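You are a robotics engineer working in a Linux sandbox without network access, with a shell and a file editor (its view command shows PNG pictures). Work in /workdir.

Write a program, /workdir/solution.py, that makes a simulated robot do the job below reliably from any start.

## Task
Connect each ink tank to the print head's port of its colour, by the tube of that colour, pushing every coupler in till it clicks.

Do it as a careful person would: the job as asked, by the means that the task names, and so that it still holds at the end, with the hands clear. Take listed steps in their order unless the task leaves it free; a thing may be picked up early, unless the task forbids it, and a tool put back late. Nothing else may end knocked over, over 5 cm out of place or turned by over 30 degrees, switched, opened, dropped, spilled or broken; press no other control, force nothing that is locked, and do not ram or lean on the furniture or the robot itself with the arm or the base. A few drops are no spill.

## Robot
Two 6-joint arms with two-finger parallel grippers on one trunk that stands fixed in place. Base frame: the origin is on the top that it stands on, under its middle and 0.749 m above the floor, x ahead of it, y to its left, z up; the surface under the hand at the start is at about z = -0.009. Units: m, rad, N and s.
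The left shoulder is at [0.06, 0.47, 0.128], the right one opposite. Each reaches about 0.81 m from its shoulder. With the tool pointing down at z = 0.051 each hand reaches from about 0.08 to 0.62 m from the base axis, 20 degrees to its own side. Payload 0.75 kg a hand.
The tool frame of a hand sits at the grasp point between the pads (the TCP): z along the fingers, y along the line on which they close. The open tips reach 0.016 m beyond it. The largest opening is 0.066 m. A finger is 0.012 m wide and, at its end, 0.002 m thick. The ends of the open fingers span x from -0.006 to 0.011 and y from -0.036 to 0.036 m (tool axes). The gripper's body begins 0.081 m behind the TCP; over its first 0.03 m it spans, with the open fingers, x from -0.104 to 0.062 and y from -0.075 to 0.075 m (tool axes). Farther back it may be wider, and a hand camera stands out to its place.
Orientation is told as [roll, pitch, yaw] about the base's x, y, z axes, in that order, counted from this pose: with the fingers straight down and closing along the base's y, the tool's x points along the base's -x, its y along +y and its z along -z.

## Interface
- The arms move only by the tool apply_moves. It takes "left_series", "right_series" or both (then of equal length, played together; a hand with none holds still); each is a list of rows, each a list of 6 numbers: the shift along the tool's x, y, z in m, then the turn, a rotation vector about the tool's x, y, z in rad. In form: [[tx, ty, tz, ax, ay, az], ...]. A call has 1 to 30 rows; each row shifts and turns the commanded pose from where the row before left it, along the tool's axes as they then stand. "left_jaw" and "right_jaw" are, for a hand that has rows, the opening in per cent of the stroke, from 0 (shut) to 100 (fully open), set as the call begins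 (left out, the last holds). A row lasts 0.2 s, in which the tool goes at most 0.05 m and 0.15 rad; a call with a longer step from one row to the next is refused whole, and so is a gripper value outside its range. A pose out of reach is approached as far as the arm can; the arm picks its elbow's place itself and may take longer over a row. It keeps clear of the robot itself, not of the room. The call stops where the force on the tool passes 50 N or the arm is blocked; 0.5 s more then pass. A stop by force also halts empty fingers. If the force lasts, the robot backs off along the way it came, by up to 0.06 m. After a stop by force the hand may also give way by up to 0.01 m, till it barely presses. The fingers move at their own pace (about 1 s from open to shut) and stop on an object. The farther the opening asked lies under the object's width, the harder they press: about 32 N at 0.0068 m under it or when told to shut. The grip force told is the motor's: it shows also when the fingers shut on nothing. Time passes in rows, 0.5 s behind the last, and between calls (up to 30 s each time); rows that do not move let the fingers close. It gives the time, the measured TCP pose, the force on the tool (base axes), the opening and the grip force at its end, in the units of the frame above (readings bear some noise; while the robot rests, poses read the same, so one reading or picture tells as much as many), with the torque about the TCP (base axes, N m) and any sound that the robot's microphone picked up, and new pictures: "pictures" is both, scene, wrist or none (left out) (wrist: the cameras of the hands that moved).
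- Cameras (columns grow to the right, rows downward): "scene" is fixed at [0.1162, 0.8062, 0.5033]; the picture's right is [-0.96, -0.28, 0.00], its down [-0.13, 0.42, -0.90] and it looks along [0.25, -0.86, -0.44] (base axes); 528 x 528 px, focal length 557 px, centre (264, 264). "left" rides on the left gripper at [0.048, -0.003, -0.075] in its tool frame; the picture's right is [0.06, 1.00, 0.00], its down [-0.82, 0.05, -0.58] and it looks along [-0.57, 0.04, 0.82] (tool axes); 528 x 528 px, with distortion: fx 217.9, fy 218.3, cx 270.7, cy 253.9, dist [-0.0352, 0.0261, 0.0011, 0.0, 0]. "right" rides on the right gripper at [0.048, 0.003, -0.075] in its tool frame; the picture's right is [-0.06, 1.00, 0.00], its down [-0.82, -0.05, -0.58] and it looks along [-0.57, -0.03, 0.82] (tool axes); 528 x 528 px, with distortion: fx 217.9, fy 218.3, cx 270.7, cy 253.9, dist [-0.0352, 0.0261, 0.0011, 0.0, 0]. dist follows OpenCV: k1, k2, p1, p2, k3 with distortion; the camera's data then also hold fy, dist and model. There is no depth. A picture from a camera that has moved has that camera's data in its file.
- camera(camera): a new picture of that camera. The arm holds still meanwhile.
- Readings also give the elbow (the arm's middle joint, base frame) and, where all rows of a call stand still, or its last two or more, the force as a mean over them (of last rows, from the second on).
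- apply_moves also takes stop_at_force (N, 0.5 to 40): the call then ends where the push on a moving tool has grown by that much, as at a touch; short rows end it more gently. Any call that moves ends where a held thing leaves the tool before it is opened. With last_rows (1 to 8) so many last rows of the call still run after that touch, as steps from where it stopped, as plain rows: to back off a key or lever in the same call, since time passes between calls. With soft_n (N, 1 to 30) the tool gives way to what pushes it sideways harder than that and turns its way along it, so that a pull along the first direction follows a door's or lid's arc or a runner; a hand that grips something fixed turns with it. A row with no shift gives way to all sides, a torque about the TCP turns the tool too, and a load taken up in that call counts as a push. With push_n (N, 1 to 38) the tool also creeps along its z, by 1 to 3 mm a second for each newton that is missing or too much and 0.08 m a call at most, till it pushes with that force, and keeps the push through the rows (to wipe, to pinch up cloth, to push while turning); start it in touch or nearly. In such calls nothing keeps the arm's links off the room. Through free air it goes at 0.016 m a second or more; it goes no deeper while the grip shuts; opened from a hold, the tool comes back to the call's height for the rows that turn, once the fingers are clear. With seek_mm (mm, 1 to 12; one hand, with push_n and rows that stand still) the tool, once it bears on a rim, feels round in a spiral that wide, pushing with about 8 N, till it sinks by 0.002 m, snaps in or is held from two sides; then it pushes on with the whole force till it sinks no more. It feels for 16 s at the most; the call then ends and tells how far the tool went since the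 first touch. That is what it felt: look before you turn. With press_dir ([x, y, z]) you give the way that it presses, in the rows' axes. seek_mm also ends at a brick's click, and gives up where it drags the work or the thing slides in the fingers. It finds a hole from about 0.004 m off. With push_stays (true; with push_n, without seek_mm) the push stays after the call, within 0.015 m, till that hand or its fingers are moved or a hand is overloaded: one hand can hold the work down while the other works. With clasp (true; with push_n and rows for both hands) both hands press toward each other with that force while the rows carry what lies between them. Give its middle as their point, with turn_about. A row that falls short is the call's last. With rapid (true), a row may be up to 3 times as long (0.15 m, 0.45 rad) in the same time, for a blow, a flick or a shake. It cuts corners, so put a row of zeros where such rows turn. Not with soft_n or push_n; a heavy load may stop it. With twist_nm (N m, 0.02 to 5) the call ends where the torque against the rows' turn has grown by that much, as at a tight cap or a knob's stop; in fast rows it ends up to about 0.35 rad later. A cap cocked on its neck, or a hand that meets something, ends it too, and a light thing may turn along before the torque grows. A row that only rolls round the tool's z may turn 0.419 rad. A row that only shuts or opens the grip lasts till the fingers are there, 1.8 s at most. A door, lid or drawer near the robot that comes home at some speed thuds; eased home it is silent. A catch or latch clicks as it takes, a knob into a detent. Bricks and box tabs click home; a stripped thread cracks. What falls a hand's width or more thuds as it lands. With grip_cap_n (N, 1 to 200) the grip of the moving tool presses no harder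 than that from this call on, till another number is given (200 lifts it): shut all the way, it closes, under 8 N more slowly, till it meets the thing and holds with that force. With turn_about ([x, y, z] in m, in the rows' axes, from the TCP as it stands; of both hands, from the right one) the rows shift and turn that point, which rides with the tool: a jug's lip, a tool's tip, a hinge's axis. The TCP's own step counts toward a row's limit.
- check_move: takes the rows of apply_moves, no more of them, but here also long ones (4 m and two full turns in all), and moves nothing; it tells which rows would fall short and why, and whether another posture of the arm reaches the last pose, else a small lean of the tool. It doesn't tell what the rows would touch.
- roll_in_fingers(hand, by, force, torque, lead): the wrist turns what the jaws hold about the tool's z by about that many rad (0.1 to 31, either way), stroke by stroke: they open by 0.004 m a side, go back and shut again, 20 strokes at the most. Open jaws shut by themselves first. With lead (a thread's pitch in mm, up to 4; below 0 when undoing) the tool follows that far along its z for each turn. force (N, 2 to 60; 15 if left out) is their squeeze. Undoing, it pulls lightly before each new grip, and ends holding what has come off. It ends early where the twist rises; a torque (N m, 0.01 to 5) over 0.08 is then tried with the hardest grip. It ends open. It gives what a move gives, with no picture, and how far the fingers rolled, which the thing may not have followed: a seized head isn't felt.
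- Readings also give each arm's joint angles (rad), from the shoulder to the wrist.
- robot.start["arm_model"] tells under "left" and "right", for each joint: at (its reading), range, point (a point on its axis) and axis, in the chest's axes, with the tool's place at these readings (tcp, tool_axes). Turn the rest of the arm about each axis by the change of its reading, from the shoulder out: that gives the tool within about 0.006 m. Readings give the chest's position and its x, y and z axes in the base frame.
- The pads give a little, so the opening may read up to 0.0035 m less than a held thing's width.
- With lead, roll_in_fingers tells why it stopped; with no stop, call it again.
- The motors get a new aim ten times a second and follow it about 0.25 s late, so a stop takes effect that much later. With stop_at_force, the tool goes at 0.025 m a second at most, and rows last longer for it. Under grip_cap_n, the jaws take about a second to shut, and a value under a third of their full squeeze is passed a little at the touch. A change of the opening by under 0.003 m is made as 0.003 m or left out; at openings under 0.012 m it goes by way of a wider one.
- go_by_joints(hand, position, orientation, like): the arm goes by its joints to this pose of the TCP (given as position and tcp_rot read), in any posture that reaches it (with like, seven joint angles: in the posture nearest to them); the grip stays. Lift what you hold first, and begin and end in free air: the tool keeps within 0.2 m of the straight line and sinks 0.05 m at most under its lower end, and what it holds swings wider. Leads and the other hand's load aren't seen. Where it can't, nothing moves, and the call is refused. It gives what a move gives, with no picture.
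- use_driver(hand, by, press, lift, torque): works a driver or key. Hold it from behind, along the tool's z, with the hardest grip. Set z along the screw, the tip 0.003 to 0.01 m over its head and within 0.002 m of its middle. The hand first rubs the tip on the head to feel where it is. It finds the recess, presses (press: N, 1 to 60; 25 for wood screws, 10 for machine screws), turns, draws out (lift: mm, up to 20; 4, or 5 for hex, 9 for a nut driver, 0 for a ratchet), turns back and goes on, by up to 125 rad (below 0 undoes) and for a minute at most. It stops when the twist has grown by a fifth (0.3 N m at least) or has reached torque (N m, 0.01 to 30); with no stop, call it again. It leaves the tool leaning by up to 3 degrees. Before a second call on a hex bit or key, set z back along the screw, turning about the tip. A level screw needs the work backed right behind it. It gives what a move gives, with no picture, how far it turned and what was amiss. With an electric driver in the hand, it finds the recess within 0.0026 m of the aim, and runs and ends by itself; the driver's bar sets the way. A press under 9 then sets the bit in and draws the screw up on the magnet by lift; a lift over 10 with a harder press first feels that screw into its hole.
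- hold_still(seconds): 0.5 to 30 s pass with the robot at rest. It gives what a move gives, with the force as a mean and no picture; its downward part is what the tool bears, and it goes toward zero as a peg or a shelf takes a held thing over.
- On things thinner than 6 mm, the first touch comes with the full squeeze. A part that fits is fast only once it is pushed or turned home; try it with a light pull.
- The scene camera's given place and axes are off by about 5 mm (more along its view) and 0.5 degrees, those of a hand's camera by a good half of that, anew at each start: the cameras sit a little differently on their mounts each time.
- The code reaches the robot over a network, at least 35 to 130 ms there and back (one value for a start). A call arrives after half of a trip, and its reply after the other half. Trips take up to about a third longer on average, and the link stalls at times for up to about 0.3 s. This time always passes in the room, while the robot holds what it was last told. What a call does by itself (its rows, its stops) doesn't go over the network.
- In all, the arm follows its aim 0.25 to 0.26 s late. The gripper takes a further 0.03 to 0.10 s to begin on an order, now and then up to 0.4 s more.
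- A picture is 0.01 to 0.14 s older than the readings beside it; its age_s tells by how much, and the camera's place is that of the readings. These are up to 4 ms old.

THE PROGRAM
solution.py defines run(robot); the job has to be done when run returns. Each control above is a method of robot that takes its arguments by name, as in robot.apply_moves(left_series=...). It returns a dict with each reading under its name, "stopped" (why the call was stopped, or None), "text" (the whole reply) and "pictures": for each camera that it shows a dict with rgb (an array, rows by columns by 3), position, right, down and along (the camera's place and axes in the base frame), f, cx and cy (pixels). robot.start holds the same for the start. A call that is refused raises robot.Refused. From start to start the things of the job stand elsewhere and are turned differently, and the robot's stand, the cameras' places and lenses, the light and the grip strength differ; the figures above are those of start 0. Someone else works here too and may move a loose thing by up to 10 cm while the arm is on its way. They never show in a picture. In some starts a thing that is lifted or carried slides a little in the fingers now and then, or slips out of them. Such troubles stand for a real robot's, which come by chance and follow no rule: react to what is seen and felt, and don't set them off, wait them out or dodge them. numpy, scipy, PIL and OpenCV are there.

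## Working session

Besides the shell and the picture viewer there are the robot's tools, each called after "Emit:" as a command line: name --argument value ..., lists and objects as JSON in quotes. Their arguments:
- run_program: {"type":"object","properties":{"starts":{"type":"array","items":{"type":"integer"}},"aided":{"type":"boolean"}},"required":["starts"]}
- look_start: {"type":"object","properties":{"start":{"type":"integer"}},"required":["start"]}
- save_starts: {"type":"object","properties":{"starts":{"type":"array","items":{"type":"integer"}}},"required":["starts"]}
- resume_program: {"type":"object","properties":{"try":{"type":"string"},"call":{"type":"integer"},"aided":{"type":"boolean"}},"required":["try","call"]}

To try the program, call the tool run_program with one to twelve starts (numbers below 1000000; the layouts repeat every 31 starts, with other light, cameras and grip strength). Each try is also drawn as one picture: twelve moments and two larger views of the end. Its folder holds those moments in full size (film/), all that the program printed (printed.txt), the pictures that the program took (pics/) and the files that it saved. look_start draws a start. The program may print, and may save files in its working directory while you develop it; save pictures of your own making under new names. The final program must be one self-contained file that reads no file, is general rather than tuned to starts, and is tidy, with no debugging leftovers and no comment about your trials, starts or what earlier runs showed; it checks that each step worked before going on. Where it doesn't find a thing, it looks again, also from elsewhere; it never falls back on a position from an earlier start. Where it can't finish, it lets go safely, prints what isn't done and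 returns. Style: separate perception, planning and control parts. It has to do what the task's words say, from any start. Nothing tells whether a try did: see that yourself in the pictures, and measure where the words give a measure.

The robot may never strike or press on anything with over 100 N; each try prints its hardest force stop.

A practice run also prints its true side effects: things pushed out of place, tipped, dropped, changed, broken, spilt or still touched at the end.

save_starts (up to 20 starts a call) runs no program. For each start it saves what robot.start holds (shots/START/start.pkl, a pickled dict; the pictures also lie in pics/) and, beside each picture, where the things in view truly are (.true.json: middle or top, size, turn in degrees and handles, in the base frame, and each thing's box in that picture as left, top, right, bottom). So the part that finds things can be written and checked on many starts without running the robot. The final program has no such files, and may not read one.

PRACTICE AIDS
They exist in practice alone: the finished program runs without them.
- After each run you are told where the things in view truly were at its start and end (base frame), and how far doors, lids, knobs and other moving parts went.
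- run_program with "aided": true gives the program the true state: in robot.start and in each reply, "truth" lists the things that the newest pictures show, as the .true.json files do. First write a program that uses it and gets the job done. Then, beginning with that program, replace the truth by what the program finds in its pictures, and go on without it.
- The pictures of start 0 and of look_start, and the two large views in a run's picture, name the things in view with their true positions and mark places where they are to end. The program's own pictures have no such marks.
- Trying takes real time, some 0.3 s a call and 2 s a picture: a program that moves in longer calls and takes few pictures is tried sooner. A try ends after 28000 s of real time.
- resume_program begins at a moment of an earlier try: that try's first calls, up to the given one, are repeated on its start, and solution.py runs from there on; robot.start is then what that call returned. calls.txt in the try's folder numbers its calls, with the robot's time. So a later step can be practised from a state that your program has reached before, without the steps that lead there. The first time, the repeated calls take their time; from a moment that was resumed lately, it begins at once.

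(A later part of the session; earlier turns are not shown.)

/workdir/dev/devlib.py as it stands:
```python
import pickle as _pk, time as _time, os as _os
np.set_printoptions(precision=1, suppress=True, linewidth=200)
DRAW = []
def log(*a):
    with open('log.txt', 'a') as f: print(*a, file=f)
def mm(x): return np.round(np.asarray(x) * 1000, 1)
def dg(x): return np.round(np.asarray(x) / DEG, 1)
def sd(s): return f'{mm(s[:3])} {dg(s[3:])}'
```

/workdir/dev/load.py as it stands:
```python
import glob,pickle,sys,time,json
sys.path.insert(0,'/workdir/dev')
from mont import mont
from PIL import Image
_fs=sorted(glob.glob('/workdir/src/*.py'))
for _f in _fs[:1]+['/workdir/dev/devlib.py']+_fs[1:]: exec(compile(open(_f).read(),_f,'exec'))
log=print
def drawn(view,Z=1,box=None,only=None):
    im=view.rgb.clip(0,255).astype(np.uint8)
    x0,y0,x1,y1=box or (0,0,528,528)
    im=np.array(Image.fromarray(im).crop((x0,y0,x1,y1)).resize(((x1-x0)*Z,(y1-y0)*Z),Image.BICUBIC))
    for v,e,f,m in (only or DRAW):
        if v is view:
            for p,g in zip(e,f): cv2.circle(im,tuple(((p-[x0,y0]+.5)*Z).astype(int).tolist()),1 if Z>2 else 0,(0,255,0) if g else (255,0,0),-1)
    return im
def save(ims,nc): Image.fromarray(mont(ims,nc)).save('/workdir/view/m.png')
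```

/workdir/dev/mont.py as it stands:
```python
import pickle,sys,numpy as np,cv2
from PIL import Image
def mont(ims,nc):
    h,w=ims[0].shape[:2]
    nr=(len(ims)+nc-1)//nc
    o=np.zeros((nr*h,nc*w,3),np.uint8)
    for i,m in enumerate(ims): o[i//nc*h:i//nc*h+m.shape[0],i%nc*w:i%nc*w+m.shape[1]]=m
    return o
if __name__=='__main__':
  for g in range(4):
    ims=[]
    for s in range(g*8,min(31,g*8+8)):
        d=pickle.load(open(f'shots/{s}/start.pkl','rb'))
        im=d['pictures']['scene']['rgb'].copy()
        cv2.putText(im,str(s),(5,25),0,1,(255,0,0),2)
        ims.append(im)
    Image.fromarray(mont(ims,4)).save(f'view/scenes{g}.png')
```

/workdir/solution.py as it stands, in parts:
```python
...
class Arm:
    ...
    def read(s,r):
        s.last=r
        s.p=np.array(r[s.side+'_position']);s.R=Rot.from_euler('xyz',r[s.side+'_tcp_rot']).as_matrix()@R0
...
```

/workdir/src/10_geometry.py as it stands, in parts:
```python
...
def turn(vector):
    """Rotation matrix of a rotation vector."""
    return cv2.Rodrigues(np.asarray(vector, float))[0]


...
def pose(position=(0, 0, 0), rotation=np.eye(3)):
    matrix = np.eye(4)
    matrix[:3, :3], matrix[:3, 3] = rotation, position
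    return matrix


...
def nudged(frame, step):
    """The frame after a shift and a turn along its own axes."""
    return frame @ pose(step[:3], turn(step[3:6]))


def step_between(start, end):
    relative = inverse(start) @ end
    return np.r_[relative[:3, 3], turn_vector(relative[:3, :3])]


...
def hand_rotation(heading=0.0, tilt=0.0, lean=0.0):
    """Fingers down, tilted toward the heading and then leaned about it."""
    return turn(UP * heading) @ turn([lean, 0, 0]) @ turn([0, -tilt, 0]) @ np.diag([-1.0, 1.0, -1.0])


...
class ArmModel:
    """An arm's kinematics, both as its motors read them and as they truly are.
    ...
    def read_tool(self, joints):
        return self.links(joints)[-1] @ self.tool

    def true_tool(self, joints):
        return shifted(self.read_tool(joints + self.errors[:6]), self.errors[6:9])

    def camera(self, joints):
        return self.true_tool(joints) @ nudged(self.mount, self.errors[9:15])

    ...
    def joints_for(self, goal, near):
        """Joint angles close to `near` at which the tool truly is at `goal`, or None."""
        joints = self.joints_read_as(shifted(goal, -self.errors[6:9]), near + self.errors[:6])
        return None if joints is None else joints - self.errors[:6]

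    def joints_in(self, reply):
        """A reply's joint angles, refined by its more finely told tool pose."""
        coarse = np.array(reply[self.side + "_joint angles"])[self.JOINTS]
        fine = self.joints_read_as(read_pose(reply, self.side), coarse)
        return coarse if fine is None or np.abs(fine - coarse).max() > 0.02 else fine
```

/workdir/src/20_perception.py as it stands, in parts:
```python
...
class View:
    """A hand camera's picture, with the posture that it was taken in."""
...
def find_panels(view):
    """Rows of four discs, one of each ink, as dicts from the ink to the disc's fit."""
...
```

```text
fp yellow [422.1  24.2  60.4] 0.7413793103448276 0.3793705834266407 0.93248594
fp cyan [427.7 -22.7  65.5] 0.7619047619047619 0.5496984404788362 0.8462317
fp cyan [436.3 -29.   57.8] 0.6101694915254238 0.48379886825842955 0.7476989
fp yellow [478.6 249.7  40.8] 0.9714285714285714 0.36222551836437605 1.0
fp yellow [439.1  17.7  58.6] 0.8095238095238095 0.5337658572375578 0.8408705
fp black [451.6 176.7  60.9] 0.6779661016949152 0.33169273356922857 1.2303174
fp cyan [436.6 -34.8  44.7] 0.9333333333333333 0.24422248088833168 1.2205651
fp cyan [456.6 -55.3  39.1] 0.6333333333333333 0.44738504318205774 0.81611013
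fp yellow [394.5  36.1  72.1] 0.6444444444444445 0.5828406166550912 0.98967147
fp yellow [566.2 -94.8 -33.7] 0.7727272727272727 0.4392338569778779 0.7
fp cyan [476.4 360.5 -26.2] 0.9111111111111111 0.30830320784537546 0.942122
fp black [465.7 149.9 -46.3] 0.8409090909090909 0.2928324068660388 1.0666667
miss yellow [67.1 97.9] 0.13829937924367072
fp black [456.5 171.4  16.5] 0.8222222222222222 0.3742697389543479 1.1891849
fp magenta [477.  282.5 -46.9] 0.7837837837837838 0.3375116656442148 0.8414847
fp yellow [553.3 227.7 -46.1] 0.8666666666666667 0.48674054711098613 0.8376384
fp yellow [477.8 214.2 -64.1] 0.9090909090909091 0.3331409174507349 0.8305591
fp black [472.2 144.5 -68.2] 0.8222222222222222 0.3423091104885388 1.0327584
miss black [213.4 137.4] 0.20608824138230344
miss black [264.8 157.6] 0.23003552337033883
fp cyan [451.3 -23.9  15.2] 0.711864406779661 0.3810030590921792 1.0
fp cyan [450.  -23.8  12.7] 0.8260869565217391 0.3508280798869954 1.0
fp black [444.4 -74.2  17.3] 0.8222222222222222 0.3421661568850227 1.2177548
fp magenta [ 418.9 -130.5   45.8] 0.6744186046511628 0.47111244341081837 0.91529053
fp yellow [415.2 -95.1  -7.7] 0.8 0.36732960374976065 0.82744807
miss black [210.8 133.2] 0.24325205135104142
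fp cyan [467.8   6.2  -7. ] 0.9333333333333333 0.3236075013784046 0.9953575
fp cyan [473.8  17.7 -10.6] 0.6101694915254238 0.4215794140431648 0.79911214
fp magenta [ 439.3 -116.3   25.7] 0.9333333333333333 0.3129827529457623 0.91645724
fp magenta [ 442.2 -112.9   22.1] 0.6896551724137931 0.386185606255248 0.86124504
fp black [461.8 -49.3  -3.9] 0.9333333333333333 0.2790034880056352 1.1169667
fp yellow [418.6  -8.8  50.4] 0.7837837837837838 0.5221551155800892 1.0
fp magenta [ 450.6 -109.6   -6. ] 0.926829268292683 0.30379059878447545 0.8834033
fp magenta [ 412.3 -126.6   53.9] 0.7441860465116279 0.5212780403863497 0.93049717
fp black [426.1 -85.   39.1] 0.6976744186046512 0.4813387130978802 1.2599678
fp cyan [437.3 -43.9  28.3] 0.8461538461538461 0.47077090304290936 0.993696
fp magenta [ 430.6 -136.3   29.5] 0.9333333333333333 0.3022418517639686 0.9732633
fp magenta [ 432.8 -139.9   26. ] 0.7241379310344828 0.3694309861958145 0.8696047
fp black [438.1 -93.9  22.1] 0.8863636363636364 0.36984314815991287 1.2942827
fp cyan [411.  -41.9  60.1] 0.6101694915254238 0.5413842716547572 0.9162457
fp magenta [ 406.3 -115.    58.8] 0.9565217391304348 0.429235250298371 1.0012563
fp magenta [ 407.4 -116.8   58.6] 0.7068965517241379 0.3880313628944639 0.9586016
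fp yellow [422.4  -1.   50.7] 0.675 0.5817215615928882 0.85
fp cyan [466.1 -35.9  16.1] 1.0 0.2749977411151194 0.9913261
fp cyan [458.2 -18.2   2.1] 0.6949152542372882 0.3599190269827166 1.0
fp magenta [ 436.2 -123.5   26. ] 0.9090909090909091 0.46959960093026626 1.0
fp black [452.3 -70.    5.5] 0.6949152542372882 0.322521795514456 1.1649377
fp magenta [ 435.3 -131.    15.1] 0.8863636363636364 0.3514532696227365 0.9752084
fp yellow [460.8  25.5 -17.7] 0.9111111111111111 0.33865090290428307 1.0
fp cyan [414.8 -40.   53.4] 0.8085106382978723 0.435215253009704 1.3031993
fp magenta [ 396.4 -101.3   62.6] 0.9555555555555556 0.32564944987318173 1.1120555
fp magenta [ 399.4 -105.2   61.2] 0.7288135593220338 0.37530713858662534 0.95887554
fp cyan [417.4 -50.4  52. ] 0.9772727272727273 0.45039482116220403 0.98285174
fp cyan [417.9 -48.   53. ] 0.7457627118644068 0.4255966992308385 0.8419649
fp magenta [ 394.9 -129.9   67.8] 0.6904761904761905 0.5856047990381639 0.8385084
fp cyan [452.8 -23.7  15.8] 0.6851851851851852 0.41716758926945197 1.0165923
fp cyan [452.4 -29.5  12.1] 0.8 0.3933969567683045 0.96827567
fp magenta [450.5 -98.7   8.9] 0.7321428571428571 0.23952295643049265 0.9797814
fp cyan [449.2 -29.   10.9] 0.8888888888888888 0.4157420287947372 1.0
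fp magenta [ 438.4 -127.3   20. ] 0.7857142857142857 0.4713491024112172 0.8904155
fp yellow [459.8  28.2  -3.7] 0.8888888888888888 0.2786620662654366 1.0
fp black [448.1 -81.4   7.3] 0.6666666666666666 0.4188256639944123 1.2358994
fp cyan [429.1 -43.5  36.6] 0.926829268292683 0.4598537350126839 0.9846829
fp yellow [438.1   2.9  29.2] 0.8636363636363636 0.4058097509989591 1.0
fp black [422.7 -85.9  41.4] 0.6190476190476191 0.4110042855255763 1.2115694
fp magenta [ 420.2 -127.8   44.2] 0.9555555555555556 0.31938801148565743 1.0
fp magenta [ 422.  -130.4   42.4] 0.7241379310344828 0.29054241976769046 0.7196935
fp yellow [ 432.3 -115.7  -38.7] 0.6190476190476191 0.4325066090703585 0.7983498
fp magenta [ 418.2 -131.3   48.8] 0.8372093023255814 0.5782614741231782 0.74621785
fp cyan [396.9 -30.5  67.4] 0.6721311475409836 0.3891488617804312 1.0356859
1 found 148 fp 122 miss 4 panels 4 15.354552984237671 [[ 11.   15.3  24.1  38.   62. ]
 [ 64.4  91.3  98.3 100.  100. ]
 [ 71.2 113.9 140.  140.  140. ]]
```

```bash
cd /workdir; cat > src/50_control.py <<'E'


# ------------------------------------------------------------------- control

FULL_GAP = 0.066
FRICTION_BAND = np.array([0.003, 0.019, 0.011, 0.006, 0.005, 0.004])


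class Arm:
    """Moves one arm along true poses and keeps its latest readings.

    The joints are soft and stick, so the aim that the motors are given runs
    ahead of where they get to, by `lead`.
    """

    def __init__(self, robot, side):
        self.robot, self.side = robot, side
        self.model = ArmModel(robot.start, side)
        self._take(robot.start)
        self.aim = self.joints.copy()
        self.lead = np.zeros(6)

    def _take(self, reply):
        self.reply = reply
        self.joints = self.model.joints_in(reply)
        self.gap = reply[self.side + "_finger_gap"]
        self.force = np.array(reply[self.side + "_wrist_force"])

    @property
    def tool(self):
        return self.model.true_tool(self.joints)

    def look(self):
        picture = self.robot.camera(camera=self.side)["pictures"][self.side]
        record_view(self, picture)  # dev
        return View(self.model, picture, self.joints, self.gap)

    def play(self, aims, gap=None, **options):
        """Gives the motors one aim for each row; tells whether all were played."""
        if gap is not None:
            options[self.side + "_jaw"] = float(np.clip(100 * gap / FULL_GAP, 0, 100))
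        for first in range(0, len(aims), 30):
            part = list(aims[first:first + 30])
            frames = [self.model.read_tool(aim) for aim in [self.aim] + part]
            rows = [step_between(a, b).tolist() for a, b in zip(frames, frames[1:])]
            self._take(self.robot.apply_moves(**{self.side + "_series": rows}, **options))
            self.aim = part[-1]
            record_move(self)  # dev
            if self.reply["stopped"] or "out of reach" in self.reply["text"]:
                self.aim = self.joints.copy()
                return False
        return True

    def travel(self, *goals, pace=0.035, gap=None):
        """Goes through true poses in straight lines."""
        path = joint_path(self.model, self.aim - self.lead, goals, pace)
        if path is None:
            return False
        aims = [joints + self.lead * (1 - share) for joints, share in zip(path, np.linspace(0, 1, len(path) + 1)[1:])]
        self.lead = np.zeros(6)
        return self.play(aims + aims[-1:], gap)
E
cat > src/40_planning.py <<'E'


# ------------------------------------------------------------------ planning

def in_range(model, joints, margin=0.11):
    low, high = model.limits.T
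    return joints is not None and joints[2] > 0.4 and np.all((joints > low + margin) & (joints < high - margin))


def joint_path(model, joints, goals, pace):
    """Joint angles, row by row, along straight lines through true poses; None if out of reach."""
    path, start = [], model.true_tool(joints)
    for goal in goals:
        step = step_between(start, goal)
        count = int(np.ceil(max(np.linalg.norm(step[:3]) / pace, np.linalg.norm(step[3:]) / 0.13, 1)))
        for share in np.arange(1, count + 1) / count:
            joints = model.joints_for(nudged(start, share * step), joints)
            if joints is None:
                return None
            path.append(joints)
        start = goal
    return path
E
cat >> dev/devlib.py <<'E'
REC = []
TAG = ['']
_NV = {'left': 0, 'right': 0}
def tag(t): TAG[0] = t
def _truth(reply): return [t for t in reply.get('truth', []) if 'coupler' in t['name'] or 'tube' in t['name']]
def record_view(arm, picture):
    _NV[arm.side] += 1
    DRAW.clear()
    REC.append(dict(kind='view', tag=TAG[0], side=arm.side, n=_NV[arm.side], pic={k: v for k, v in picture.items() if k != 'rgb'}, joints=arm.joints, gap=arm.gap, errors=arm.model.errors.copy(), truth=_truth(arm.reply), t=arm.reply['t']))
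def record_move(arm):
    import re
    r = arm.reply
    extra = [l for l in r['text'].split('\n') if not re.match(r'(t:|left_|right_|chest|(left|right) joints allow)', l)]
    if extra or r['stopped']: log('   !', r['t'], arm.side, TAG[0], r['stopped'], extra)
    REC.append(dict(kind='move', tag=TAG[0], side=arm.side, joints=arm.joints, aim=arm.aim, gap=arm.gap, force=arm.force, truth=_truth(r), t=r['t'], extra=extra))
def dump(robot, **more):
    st = {k: v for k, v in robot.start.items() if k != 'pictures'}
    st['pictures'] = {c: {k: v for k, v in p.items() if k != 'rgb'} for c, p in robot.start['pictures'].items()}
    _pk.dump(dict(start=st, rec=REC, **more), open('log.pkl', 'wb'))
E
cat >> dev/load.py <<'E'
def load_run(d):
    L=pickle.load(open(d+'/log.pkl','rb'));M={k:ArmModel(L['start'],k) for k in SIDES}
    files={k:sorted(glob.glob(f'{d}/pics/*_{k}.png'),key=lambda f:int(f.split('/')[-1].split('_')[0])) for k in SIDES}
    def view(r,cal=True):
        if cal:M[r['side']].errors=r['errors'].copy()
        v=View(M[r['side']],dict(r['pic'],rgb=np.array(Image.open(files[r['side']][r['n']]).convert('RGB'))),r['joints'],r['gap']);v.file=files[r['side']][r['n']];return v
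    return L,M,view
E
cat > dev/build.py <<'E'
import sys,glob
fs=sorted(glob.glob('/workdir/src/*.py'))
if sys.argv[1:]==['final']:
    out=''.join(l for f in fs for l in open(f) if not l.rstrip().endswith('# dev'))
else:
    out=''.join(open(f).read() for f in fs[:1]+['/workdir/dev/devlib.py']+fs[1:]+sys.argv[1:])
compile(out,'solution.py','exec');open('/workdir/solution.py','w').write(out);print(len(out.splitlines()),'lines')
E
cat > dev/m5.py <<'E'
def run(robot):
    arms={s:Arm(robot,s) for s in SIDES}
    def P(s,x,y,z,h,t):return pose([x,SIDES[s]*y,z],hand_rotation(SIDES[s]*h*DEG,t*DEG))
    def go(A,g):
        path=joint_path(A.model,A.aim,[g],.03)
        if path is None or not all(in_range(A.model,q) for q in path):log('unreach',A.side,TAG[0],g[:3,3],path and path[-1]);return
        A.travel(g);return A.look()
    try:
      arms['right'].travel(P('right',.3,.45,.25,0,0))
      for s,A in arms.items():
        tag('first');v=go(A,P(s,.18,.23,.19,0 if s=='left' else -20,45))
        pans=find_panels(v);cs=[np.mean([f.frame[:3,3] for f in p.values()],axis=0) for p in pans];log(s,mm(cs))
        c=max(cs,key=lambda c:SIDES[s]*c[1]) if cs else np.array([.44,.2 if s=='left' else -.07,.035])
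        c[2]=.035
        for h,t,back,up in ((0,50,.15,.08),(-35,50,.16,.07),(0,20,.12,.09),(-25,20,.15,.12)):
            tag('panel');hh=SIDES[s]*h*DEG
            go(A,pose(c+turn(UP*hh)@[-back,0,up],hand_rotation(hh,t*DEG)))
        for a in ((.29,.1,.17,-40,5),(.28,.2,.19,70,-10),(.32,.4,.17,120,10),(.3,.42,.19,60,15),(.33,.27,.2,0,0)):
            tag('table');go(A,P(s,*a))
        A.travel(P(s,.3,.45,.25,0,0))
    finally: dump(robot)
E
python dev/build.py dev/m5.py
```

```text
657 lines
```

Emit:
run_program --starts '[0,5,9,14,18,22,24,26]' --aided true

```text
start 0: the program ran to its end; ended at 55 s after 43 calls; force stops 0; side effects: none; picture: runs/007_start0/film.png
truly, at the start (base frame, m): magenta ink tube middle [0.116, 0.096, -0.006]; magenta coupler middle [0.226, 0.328, -0.001], turned -125.0 degrees; magenta coupler middle [0.103, -0.14, -0.001], turned 148.0 degrees; black ink tube middle [0.247, 0.001, -0.006]; black coupler middle [0.271, 0.253, -0.001], turned -66.0 degrees; black coupler middle [0.223, -0.259, -0.001], turned 65.0 degrees; cyan ink tube middle [0.26, 0.114, -0.004]; cyan coupler middle [0.374, 0.341, -0.001], turned 8.0 degrees; cyan coupler middle [0.294, -0.111, -0.001], turned -38.0 degrees; yellow ink tube middle [0.407, 0.057, -0.006]; yellow coupler middle [0.365, 0.295, -0.001], turned 36.0 degrees; yellow coupler middle [0.336, -0.188, -0.001], turned 81.0 degrees
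truly, at the end (base frame, m): magenta ink tube middle [0.116, 0.096, -0.006]; magenta coupler middle [0.226, 0.328, -0.001], turned -125.0 degrees; magenta coupler middle [0.103, -0.14, -0.001], turned 148.0 degrees; black ink tube middle [0.247, 0.001, -0.006]; black coupler middle [0.271, 0.253, -0.001], turned -66.0 degrees; black coupler middle [0.223, -0.259, -0.001], turned 65.0 degrees; cyan ink tube middle [0.26, 0.114, -0.004]; cyan coupler middle [0.374, 0.341, -0.001], turned 8.0 degrees; cyan coupler middle [0.294, -0.111, -0.001], turned -38.0 degrees; yellow ink tube middle [0.407, 0.057, -0.006]; yellow coupler middle [0.365, 0.295, -0.001], turned 36.0 degrees; yellow coupler middle [0.336, -0.188, -0.001], turned 81.0 degrees; leaf print fabric bolt middle [0.657, -0.436, 0.018], turned -7.0 degrees

start 5: the program ran to its end; ended at 53 s after 43 calls; force stops 0; side effects: none; picture: runs/007_start5/film.png
truly, at the start (base frame, m): magenta ink tube middle [0.07, -0.02, -0.004]; magenta coupler middle [0.088, 0.24, 0.0], turned 76.0 degrees; magenta coupler middle [0.111, -0.267, 0.0], turned -127.0 degrees; black ink tube middle [0.167, 0.091, -0.004]; black coupler middle [0.238, 0.339, 0.0], turned 127.0 degrees; black coupler middle [0.162, -0.154, 0.0], turned -120.0 degrees; cyan ink tube middle [0.277, 0.193, -0.003]; cyan coupler middle [0.321, 0.439, 0.0], turned -133.0 degrees; cyan coupler middle [0.187, -0.051, 0.0], turned -13.0 degrees; yellow ink tube middle [0.252, 0.021, -0.003]; yellow coupler middle [0.271, 0.277, 0.0], turned -83.0 degrees; yellow coupler middle [0.204, -0.234, 0.0], turned -90.0 degrees; leaf print fabric bolt middle [0.599, -0.41, 0.017], turned -1.0 degrees
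truly, at the end (base frame, m): magenta ink tube middle [0.07, -0.02, -0.004]; magenta coupler middle [0.088, 0.24, 0.0], turned 76.0 degrees; magenta coupler middle [0.111, -0.267, 0.0], turned -127.0 degrees; black ink tube middle [0.167, 0.091, -0.004]; black coupler middle [0.238, 0.339, 0.0], turned 127.0 degrees; black coupler middle [0.162, -0.154, 0.0], turned -120.0 degrees; cyan ink tube middle [0.277, 0.193, -0.003]; cyan coupler middle [0.321, 0.439, 0.0], turned -133.0 degrees; cyan coupler middle [0.187, -0.051, 0.0], turned -13.0 degrees; yellow ink tube middle [0.252, 0.021, -0.003]; yellow coupler middle [0.271, 0.277, 0.0], turned -83.0 degrees; yellow coupler middle [0.204, -0.234, 0.0], turned -90.0 degrees; leaf print fabric bolt middle [0.599, -0.41, 0.017], turned -1.0 degrees; table sign middle [0.581, 0.63, 0.041], turned -74.0 degrees

start 9: the program ran to its end; ended at 53 s after 43 calls; force stops 0; side effects: none; picture: runs/007_start9/film.png
truly, at the start (base frame, m): magenta ink tube middle [0.357, 0.058, 0.002]; magenta coupler middle [0.295, 0.314, 0.006], turned 75.0 degrees; magenta coupler middle [0.436, -0.19, 0.006], turned -86.0 degrees; black ink tube middle [0.391, -0.144, 0.001]; black coupler middle [0.435, 0.098, 0.006], turned -32.0 degrees; black coupler middle [0.401, -0.391, 0.006], turned -149.0 degrees; cyan ink tube middle [0.306, -0.093, 0.001]; cyan coupler middle [0.314, 0.165, 0.006], turned -65.0 degrees; cyan coupler middle [0.274, -0.355, 0.006], turned 27.0 degrees; yellow ink tube middle [0.366, -0.01, 0.002]; yellow coupler middle [0.432, 0.244, 0.006], turned 40.0 degrees; yellow coupler middle [0.325, -0.271, 0.006], turned 92.0 degrees
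truly, at the end (base frame, m): magenta ink tube middle [0.357, 0.058, 0.002]; magenta coupler middle [0.295, 0.314, 0.006], turned 75.0 degrees; magenta coupler middle [0.436, -0.19, 0.006], turned -86.0 degrees; black ink tube middle [0.391, -0.144, 0.001]; black coupler middle [0.435, 0.098, 0.006], turned -32.0 degrees; black coupler middle [0.401, -0.391, 0.006], turned -149.0 degrees; cyan ink tube middle [0.306, -0.093, 0.001]; cyan coupler middle [0.314, 0.165, 0.006], turned -65.0 degrees; cyan coupler middle [0.274, -0.355, 0.006], turned 27.0 degrees; yellow ink tube middle [0.366, -0.01, 0.002]; yellow coupler middle [0.432, 0.244, 0.006], turned 40.0 degrees; yellow coupler middle [0.325, -0.271, 0.006], turned 92.0 degrees; leaf print fabric bolt middle [0.682, -0.527, 0.022], turned -5.0 degrees

start 14: the program ran to its end; ended at 53 s after 43 calls; force stops 0; side effects: none; picture: runs/007_start14/film.png
truly, at the start (base frame, m): magenta ink tube middle [0.14, -0.131, -0.003]; magenta coupler middle [0.031, 0.103, 0.001], turned 163.0 degrees; magenta coupler middle [0.282, -0.328, 0.002], turned -74.0 degrees; black ink tube middle [0.173, -0.04, -0.003]; black coupler middle [0.182, 0.214, 0.001], turned -6.0 degrees; black coupler middle [0.231, -0.295, 0.001], turned -82.0 degrees; cyan ink tube middle [0.332, -0.088, -0.003]; cyan coupler middle [0.284, 0.169, 0.002], turned -75.0 degrees; cyan coupler middle [0.313, -0.347, 0.001], turned 58.0 degrees; yellow ink tube middle [0.332, 0.035, -0.003]; yellow coupler middle [0.221, 0.272, 0.001], turned -87.0 degrees; yellow coupler middle [0.413, -0.214, 0.001], turned 81.0 degrees
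truly, at the end (base frame, m): magenta ink tube middle [0.14, -0.131, -0.003]; magenta coupler middle [0.031, 0.103, 0.001], turned 163.0 degrees; magenta coupler middle [0.282, -0.328, 0.002], turned -74.0 degrees; black ink tube middle [0.173, -0.04, -0.003]; black coupler middle [0.182, 0.214, 0.001], turned -6.0 degrees; black coupler middle [0.231, -0.295, 0.001], turned -82.0 degrees; cyan ink tube middle [0.332, -0.088, -0.003]; cyan coupler middle [0.284, 0.169, 0.002], turned -75.0 degrees; cyan coupler middle [0.313, -0.347, 0.001], turned 58.0 degrees; yellow ink tube middle [0.332, 0.035, -0.003]; yellow coupler middle [0.221, 0.272, 0.001], turned -87.0 degrees; yellow coupler middle [0.413, -0.214, 0.001], turned 81.0 degrees; table sign middle [0.584, 0.585, 0.045], turned -70.0 degrees

start 18: the program ran to its end; ended at 52 s after 43 calls; force stops 0; side effects: none; picture: runs/007_start18/film.png
truly, at the start (base frame, m): magenta ink tube middle [0.249, 0.238, -0.006]; magenta coupler middle [0.271, 0.502, -0.002], turned 71.0 degrees; magenta coupler middle [0.228, -0.026, -0.002], turned 89.0 degrees; black ink tube middle [0.194, 0.028, -0.006]; black coupler middle [0.137, 0.287, -0.002], turned 103.0 degrees; black coupler middle [0.251, -0.231, -0.002], turned 106.0 degrees; cyan ink tube middle [0.357, 0.179, -0.005]; cyan coupler middle [0.279, 0.432, -0.002], turned 79.0 degrees; cyan coupler middle [0.437, -0.073, -0.002], turned 157.0 degrees; yellow ink tube middle [0.332, 0.154, -0.005]; yellow coupler middle [0.377, 0.408, -0.002], turned -68.0 degrees; yellow coupler middle [0.304, -0.108, -0.002], turned 103.0 degrees; table sign middle [0.625, 0.706, 0.04], turned -70.0 degrees
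truly, at the end (base frame, m): magenta ink tube middle [0.249, 0.238, -0.006]; magenta coupler middle [0.271, 0.502, -0.002], turned 71.0 degrees; magenta coupler middle [0.228, -0.026, -0.002], turned 89.0 degrees; black ink tube middle [0.194, 0.028, -0.006]; black coupler middle [0.137, 0.287, -0.002], turned 103.0 degrees; black coupler middle [0.251, -0.231, -0.002], turned 106.0 degrees; cyan ink tube middle [0.357, 0.179, -0.005]; cyan coupler middle [0.279, 0.432, -0.002], turned 79.0 degrees; cyan coupler middle [0.437, -0.073, -0.002], turned 157.0 degrees; yellow ink tube middle [0.332, 0.154, -0.005]; yellow coupler middle [0.377, 0.408, -0.002], turned -68.0 degrees; yellow coupler middle [0.304, -0.108, -0.002], turned 103.0 degrees

start 22: the program ran to its end; ended at 54 s after 43 calls; force stops 0; side effects: none; picture: runs/007_start22/film.png
truly, at the start (base frame, m): magenta ink tube middle [0.2, -0.052, -0.007]; magenta coupler middle [0.123, 0.195, -0.002], turned 102.0 degrees; magenta coupler middle [0.186, -0.308, -0.002], turned 60.0 degrees; black ink tube middle [0.265, 0.177, -0.007]; black coupler middle [0.268, 0.439, -0.002], turned 97.0 degrees; black coupler middle [0.237, -0.085, -0.002], turned 87.0 degrees; cyan ink tube middle [0.139, -0.04, -0.006]; cyan coupler middle [0.228, 0.201, -0.002], turned -79.0 degrees; yellow ink tube middle [0.321, -0.058, -0.007]; yellow coupler middle [0.368, 0.195, -0.002], turned 47.0 degrees; yellow coupler middle [0.366, -0.31, -0.002], turned 90.0 degrees
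truly, at the end (base frame, m): magenta ink tube middle [0.2, -0.052, -0.007]; magenta coupler middle [0.123, 0.195, -0.002], turned 102.0 degrees; magenta coupler middle [0.186, -0.308, -0.002], turned 60.0 degrees; black ink tube middle [0.265, 0.177, -0.007]; black coupler middle [0.268, 0.439, -0.002], turned 97.0 degrees; black coupler middle [0.237, -0.085, -0.002], turned 87.0 degrees; cyan ink tube middle [0.139, -0.04, -0.006]; cyan coupler middle [0.228, 0.201, -0.002], turned -79.0 degrees; cyan coupler middle [0.149, -0.284, -0.002], turned 121.0 degrees; yellow ink tube middle [0.321, -0.058, -0.007]; yellow coupler middle [0.368, 0.195, -0.002], turned 47.0 degrees; yellow coupler middle [0.366, -0.31, -0.002], turned 90.0 degrees; table sign middle [0.616, 0.591, 0.038], turned -74.0 degrees; leaf print fabric bolt middle [0.646, -0.448, 0.016], turned -1.0 degrees

start 24: the program ran to its end; ended at 54 s after 43 calls; force stops 0; side effects: none; picture: runs/007_start24/film.png
truly, at the start (base frame, m): magenta ink tube middle [0.219, 0.087, -0.004]; magenta coupler middle [0.194, 0.338, -0.001], turned -161.0 degrees; magenta coupler middle [0.215, -0.175, -0.001], turned 23.0 degrees; black ink tube middle [0.254, 0.024, -0.004]; black coupler middle [0.187, 0.276, 0.0], turned -65.0 degrees; black coupler middle [0.29, -0.237, -0.001], turned 102.0 degrees; cyan ink tube middle [0.444, -0.02, -0.005]; cyan coupler middle [0.438, 0.244, -0.001], turned 75.0 degrees; cyan coupler middle [0.45, -0.284, -0.001], turned 84.0 degrees; yellow ink tube middle [0.399, -0.089, -0.005]; yellow coupler middle [0.4, 0.169, -0.001], turned -44.0 degrees; yellow coupler middle [0.379, -0.35, -0.001], turned 112.0 degrees
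truly, at the end (base frame, m): magenta ink tube middle [0.219, 0.087, -0.004]; magenta coupler middle [0.194, 0.338, -0.001], turned -161.0 degrees; magenta coupler middle [0.215, -0.175, -0.001], turned 23.0 degrees; black ink tube middle [0.254, 0.024, -0.004]; black coupler middle [0.187, 0.276, 0.0], turned -65.0 degrees; black coupler middle [0.29, -0.237, -0.001], turned 102.0 degrees; cyan ink tube middle [0.444, -0.02, -0.005]; cyan coupler middle [0.438, 0.244, -0.001], turned 75.0 degrees; yellow ink tube middle [0.399, -0.089, -0.005]; yellow coupler middle [0.4, 0.169, -0.001], turned -44.0 degrees; yellow coupler middle [0.379, -0.35, -0.001], turned 112.0 degrees

start 26: the program ran to its end; ended at 53 s after 43 calls; force stops 0; side effects: none; picture: runs/007_start26/film.png
truly, at the start (base frame, m): magenta ink tube middle [0.177, -0.075, -0.001]; magenta coupler middle [0.192, 0.148, 0.004], turned 137.0 degrees; magenta coupler middle [0.017, -0.27, 0.004], turned 51.0 degrees; black ink tube middle [0.288, 0.009, 0.001]; black coupler middle [0.232, 0.25, 0.004], turned 158.0 degrees; black coupler middle [0.28, -0.251, 0.004], turned -68.0 degrees; cyan ink tube middle [0.266, -0.118, -0.001]; cyan coupler middle [0.355, 0.126, 0.004], turned 77.0 degrees; cyan coupler middle [0.177, -0.362, 0.004], turned 88.0 degrees; yellow ink tube middle [0.253, -0.156, 0.001]; yellow coupler middle [0.274, 0.107, 0.004], turned 78.0 degrees; yellow coupler middle [0.226, -0.418, 0.004], turned 99.0 degrees; table sign middle [0.655, 0.423, 0.047], turned -82.0 degrees
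truly, at the end (base frame, m): magenta ink tube middle [0.177, -0.075, -0.001]; magenta coupler middle [0.192, 0.148, 0.004], turned 137.0 degrees; magenta coupler middle [0.017, -0.27, 0.004], turned 51.0 degrees; black ink tube middle [0.288, 0.009, 0.001]; black coupler middle [0.232, 0.25, 0.004], turned 158.0 degrees; black coupler middle [0.28, -0.251, 0.004], turned -68.0 degrees; cyan ink tube middle [0.266, -0.118, -0.001]; cyan coupler middle [0.355, 0.126, 0.004], turned 77.0 degrees; cyan coupler middle [0.177, -0.362, 0.004], turned 88.0 degrees; yellow ink tube middle [0.253, -0.156, 0.001]; yellow coupler middle [0.274, 0.107, 0.004], turned 78.0 degrees; yellow coupler middle [0.226, -0.418, 0.004], turned 99.0 degrees; leaf print fabric bolt middle [0.54, -0.611, 0.021], turned -9.0 degrees; table sign middle [0.655, 0.423, 0.047], turned -82.0 degrees
```

```bash
cd /workdir; tail -n 20 runs/007*/log.txt | tr '\n' ' ' | sed 's/==>/\n/g; s/  */ /g'
```

```text
 runs/007_start0/log.txt <== left [[421.7 254.3 75.6]] ! 9.3 left panel None ["left hand out of reach, approached as far as the arm can: row 5 (row 5: the arm can't take that pose from this posture; short by 0.017 m and 0.105 rad)"] right [[396.6 -96.1 57.1]] 
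 runs/007_start14/log.txt <== left [[392.4 -70.4 52.9] [355.4 197.1 55.4]] right [[ 401.4 -116.7 64.7]] 
 runs/007_start18/log.txt <== left [[388.6 38. 71.9] [351.7 290.8 61.6]] ! 7.3 left panel None ["left hand out of reach, approached as far as the arm can: row 5 (row 5: the arm can't take that pose from this posture; short by 0.015 m and 0.105 rad)"] right [] 
 runs/007_start22/log.txt <== left [[346. 208.7 56.5]] right [] 
 runs/007_start24/log.txt <== left [[411.9 -70.7 34.8] [412.3 197. 48.4]] right [] 
 runs/007_start26/log.txt <== left [[329.7 101.8 57.3]] right [[ 314.6 -223. 70.3] [ 339. 45.7 58.7]] 
 runs/007_start5/log.txt <== left [[305.5 283. 41.5] [333.6 13.7 29.1]] ! 7.0 left panel None ["left hand out of reach, approached as far as the arm can: row 4 (row 4: the arm would meet the robot's body; short by 0.019 m and 0.122 rad)"] right [] 
 runs/007_start9/log.txt <== left [[410.9 201.4 45.5] [435.2 -57.6 41. ]] right [[ 411.2 -132.1 96.1]] 
```

```bash
cd /workdir && ls && wc -l src/* dev/* && cat src/00_head.py src/10_geometry.py
```

```text
dev
pics
runs
shots
solution.py
src
start0
view
   31 src/00_head.py
  142 src/10_geometry.py
  353 src/20_perception.py
   22 src/40_planning.py
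   61 src/50_control.py
   27 dev/an1.py
   12 dev/an2.py
    8 dev/an3.py
   47 dev/an4.py
   29 dev/an5.py
    7 dev/build.py
   19 dev/camerr.py
   21 dev/col.py
   11 dev/crop.py
   27 dev/devlib.py
   14 dev/fing.py
   22 dev/kin.py
   35 dev/lib0.py
   23 dev/load.py
    9 dev/m.py
   15 dev/m1.py
   18 dev/m2.py
   23 dev/m3.py
   20 dev/m4.py
   21 dev/m5.py
   17 dev/mont.py
   22 dev/t1.py
   16 dev/truth.py
 1072 total
"""Connects every ink tank to the print head's port of the same colour.

The arms first calibrate themselves on what their hand cameras see. Then each
coupler is picked up, measured in the fingers, steered to its port by sight and
pushed in till it clicks.

Parts: geometry, perception, calibration, planning, control, and the job itself.
Lengths are in m, angles in rad, forces in N, and poses are 4 x 4 matrices.
"""
import itertools
from dataclasses import dataclass, field

import cv2
import numpy as np
from scipy.optimize import least_squares
from scipy.spatial.transform import Rotation

INKS = ("cyan", "magenta", "yellow", "black")
SIDES = {"left": 1.0, "right": -1.0}
DEG = np.pi / 180
UP = np.array([0.0, 0.0, 1.0])

# Shapes at nominal size. A coupler's frame lies in the middle of its body with x
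# along the nose; a port's frame lies in its mouth with x pointing inward.
BODY_HALF = np.array([0.013, 0.0077, 0.0077])
BODY_ROUNDING = 0.002
NOSE_LENGTH = 0.014
NOSE_RADIUS = 0.0027
COLLAR_LENGTH = 0.008
COLLAR_RADIUS = 0.005
DISC_RADIUS = 0.014


# ------------------------------------------------------------------ geometry

def turn(vector):
    """Rotation matrix of a rotation vector."""
    return cv2.Rodrigues(np.asarray(vector, float))[0]


def turn_vector(rotation):
    return Rotation.from_matrix(rotation).as_rotvec()


def pose(position=(0, 0, 0), rotation=np.eye(3)):
    matrix = np.eye(4)
    matrix[:3, :3], matrix[:3, 3] = rotation, position
    return matrix


def level_pose(position, heading):
    return pose(position, turn(UP * heading))


def heading_of(frame):
    return np.arctan2(frame[1, 0], frame[0, 0])


def inverse(frame):
    return pose(-frame[:3, :3].T @ frame[:3, 3], frame[:3, :3].T)


def carry(frame, points):
    """Takes points from a frame's axes to its parent's."""
    return np.asarray(points, float) @ frame[:3, :3].T + frame[:3, 3]


def shifted(frame, shift):
    return pose(frame[:3, 3] + shift, frame[:3, :3])


def nudged(frame, step):
    """The frame after a shift and a turn along its own axes."""
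    return frame @ pose(step[:3], turn(step[3:6]))


def step_between(start, end):
    relative = inverse(start) @ end
    return np.r_[relative[:3, 3], turn_vector(relative[:3, :3])]


def unit(vectors):
    return vectors / np.maximum(np.linalg.norm(vectors, axis=-1, keepdims=True), 1e-12)


def wrapped(angle):
    return (angle + np.pi) % (2 * np.pi) - np.pi


def hand_rotation(heading=0.0, tilt=0.0, lean=0.0):
    """Fingers down, tilted toward the heading and then leaned about it."""
    return turn(UP * heading) @ turn([lean, 0, 0]) @ turn([0, -tilt, 0]) @ np.diag([-1.0, 1.0, -1.0])


def read_pose(reply, side):
    rotation = Rotation.from_euler("xyz", reply[side + "_tcp_rot"]).as_matrix()
    return pose(reply[side + "_position"], rotation @ hand_rotation())


class ArmModel:
    """An arm's kinematics, both as its motors read them and as they truly are.

    `errors` holds the calibration: six joint offsets, the shift of the arm's
    foot, and the shift and turn of the camera on its mount.
    """

    JOINTS = [0, 1, 3, 4, 5, 6]

    def __init__(self, start, side):
        model = start["arm_model"][side]
        chest = np.array(start["chest position"])
        self.side = side
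        self.home = np.array(model["at"])[self.JOINTS]
        self.limits = np.array(model["range"])[self.JOINTS]
        self.points = np.array(model["point"])[self.JOINTS] + chest
        self.axes = unit(np.array(model["axis"])[self.JOINTS])
        axes = Rotation.from_matrix(np.array(model["tool_axes"]).T).as_matrix()
        self.tool = pose(np.array(model["tcp"]) + chest, axes)
        picture = start["pictures"][side]
        axes = Rotation.from_matrix(np.array([picture[k] for k in ("right", "down", "along")]).T)
        self.mount = inverse(read_pose(start, side)) @ pose(picture["position"], axes.as_matrix())
        self.errors = np.zeros(15)

    def links(self, joints):
        """How each link has moved from the home posture."""
        moved, frames = np.eye(4), []
        for axis, point, angle in zip(self.axes, self.points, joints - self.home):
            rotation = turn(axis * angle)
            moved = moved @ pose(point - rotation @ point, rotation)
            frames.append(moved)
        return np.array(frames)

    def joint_places(self, links):
        return np.einsum("nij,nj->ni", links[:, :3, :3], self.points) + links[:, :3, 3]

    def read_tool(self, joints):
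        return self.links(joints)[-1] @ self.tool

    def true_tool(self, joints):
        return shifted(self.read_tool(joints + self.errors[:6]), self.errors[6:9])

    def camera(self, joints):
        return self.true_tool(joints) @ nudged(self.mount, self.errors[9:15])

    def jacobian(self, joints):
        """The tool's pose as read, and its shift and turn for each joint's turn."""
        links = self.links(joints)
        tool = links[-1] @ self.tool
        axes = np.einsum("nij,nj->ni", links[:, :3, :3], self.axes)
        return tool, np.vstack([np.cross(axes, tool[:3, 3] - self.joint_places(links)).T, axes.T])

    def joints_read_as(self, goal, near):
        """Joint angles close to `near` at which the tool reads as `goal`, or None."""
        joints = np.array(near, float)
        for _ in range(25):
            tool, jacobian = self.jacobian(joints)
            miss = np.r_[goal[:3, 3] - tool[:3, 3], turn_vector(goal[:3, :3] @ tool[:3, :3].T)]
            if np.abs(miss).max() < 1e-5:
                return joints
            step = np.linalg.solve(jacobian.T @ jacobian + 1e-6 * np.eye(6), jacobian.T @ miss)
            joints += step * min(1.0, 0.4 / np.abs(step).max())
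        return None

    def joints_for(self, goal, near):
        """Joint angles close to `near` at which the tool truly is at `goal`, or None."""
        joints = self.joints_read_as(shifted(goal, -self.errors[6:9]), near + self.errors[:6])
        return None if joints is None else joints - self.errors[:6]

    def joints_in(self, reply):
        """A reply's joint angles, refined by its more finely told tool pose."""
        coarse = np.array(reply[self.side + "_joint angles"])[self.JOINTS]
        fine = self.joints_read_as(read_pose(reply, self.side), coarse)
        return coarse if fine is None or np.abs(fine - coarse).max() > 0.02 else fine
```

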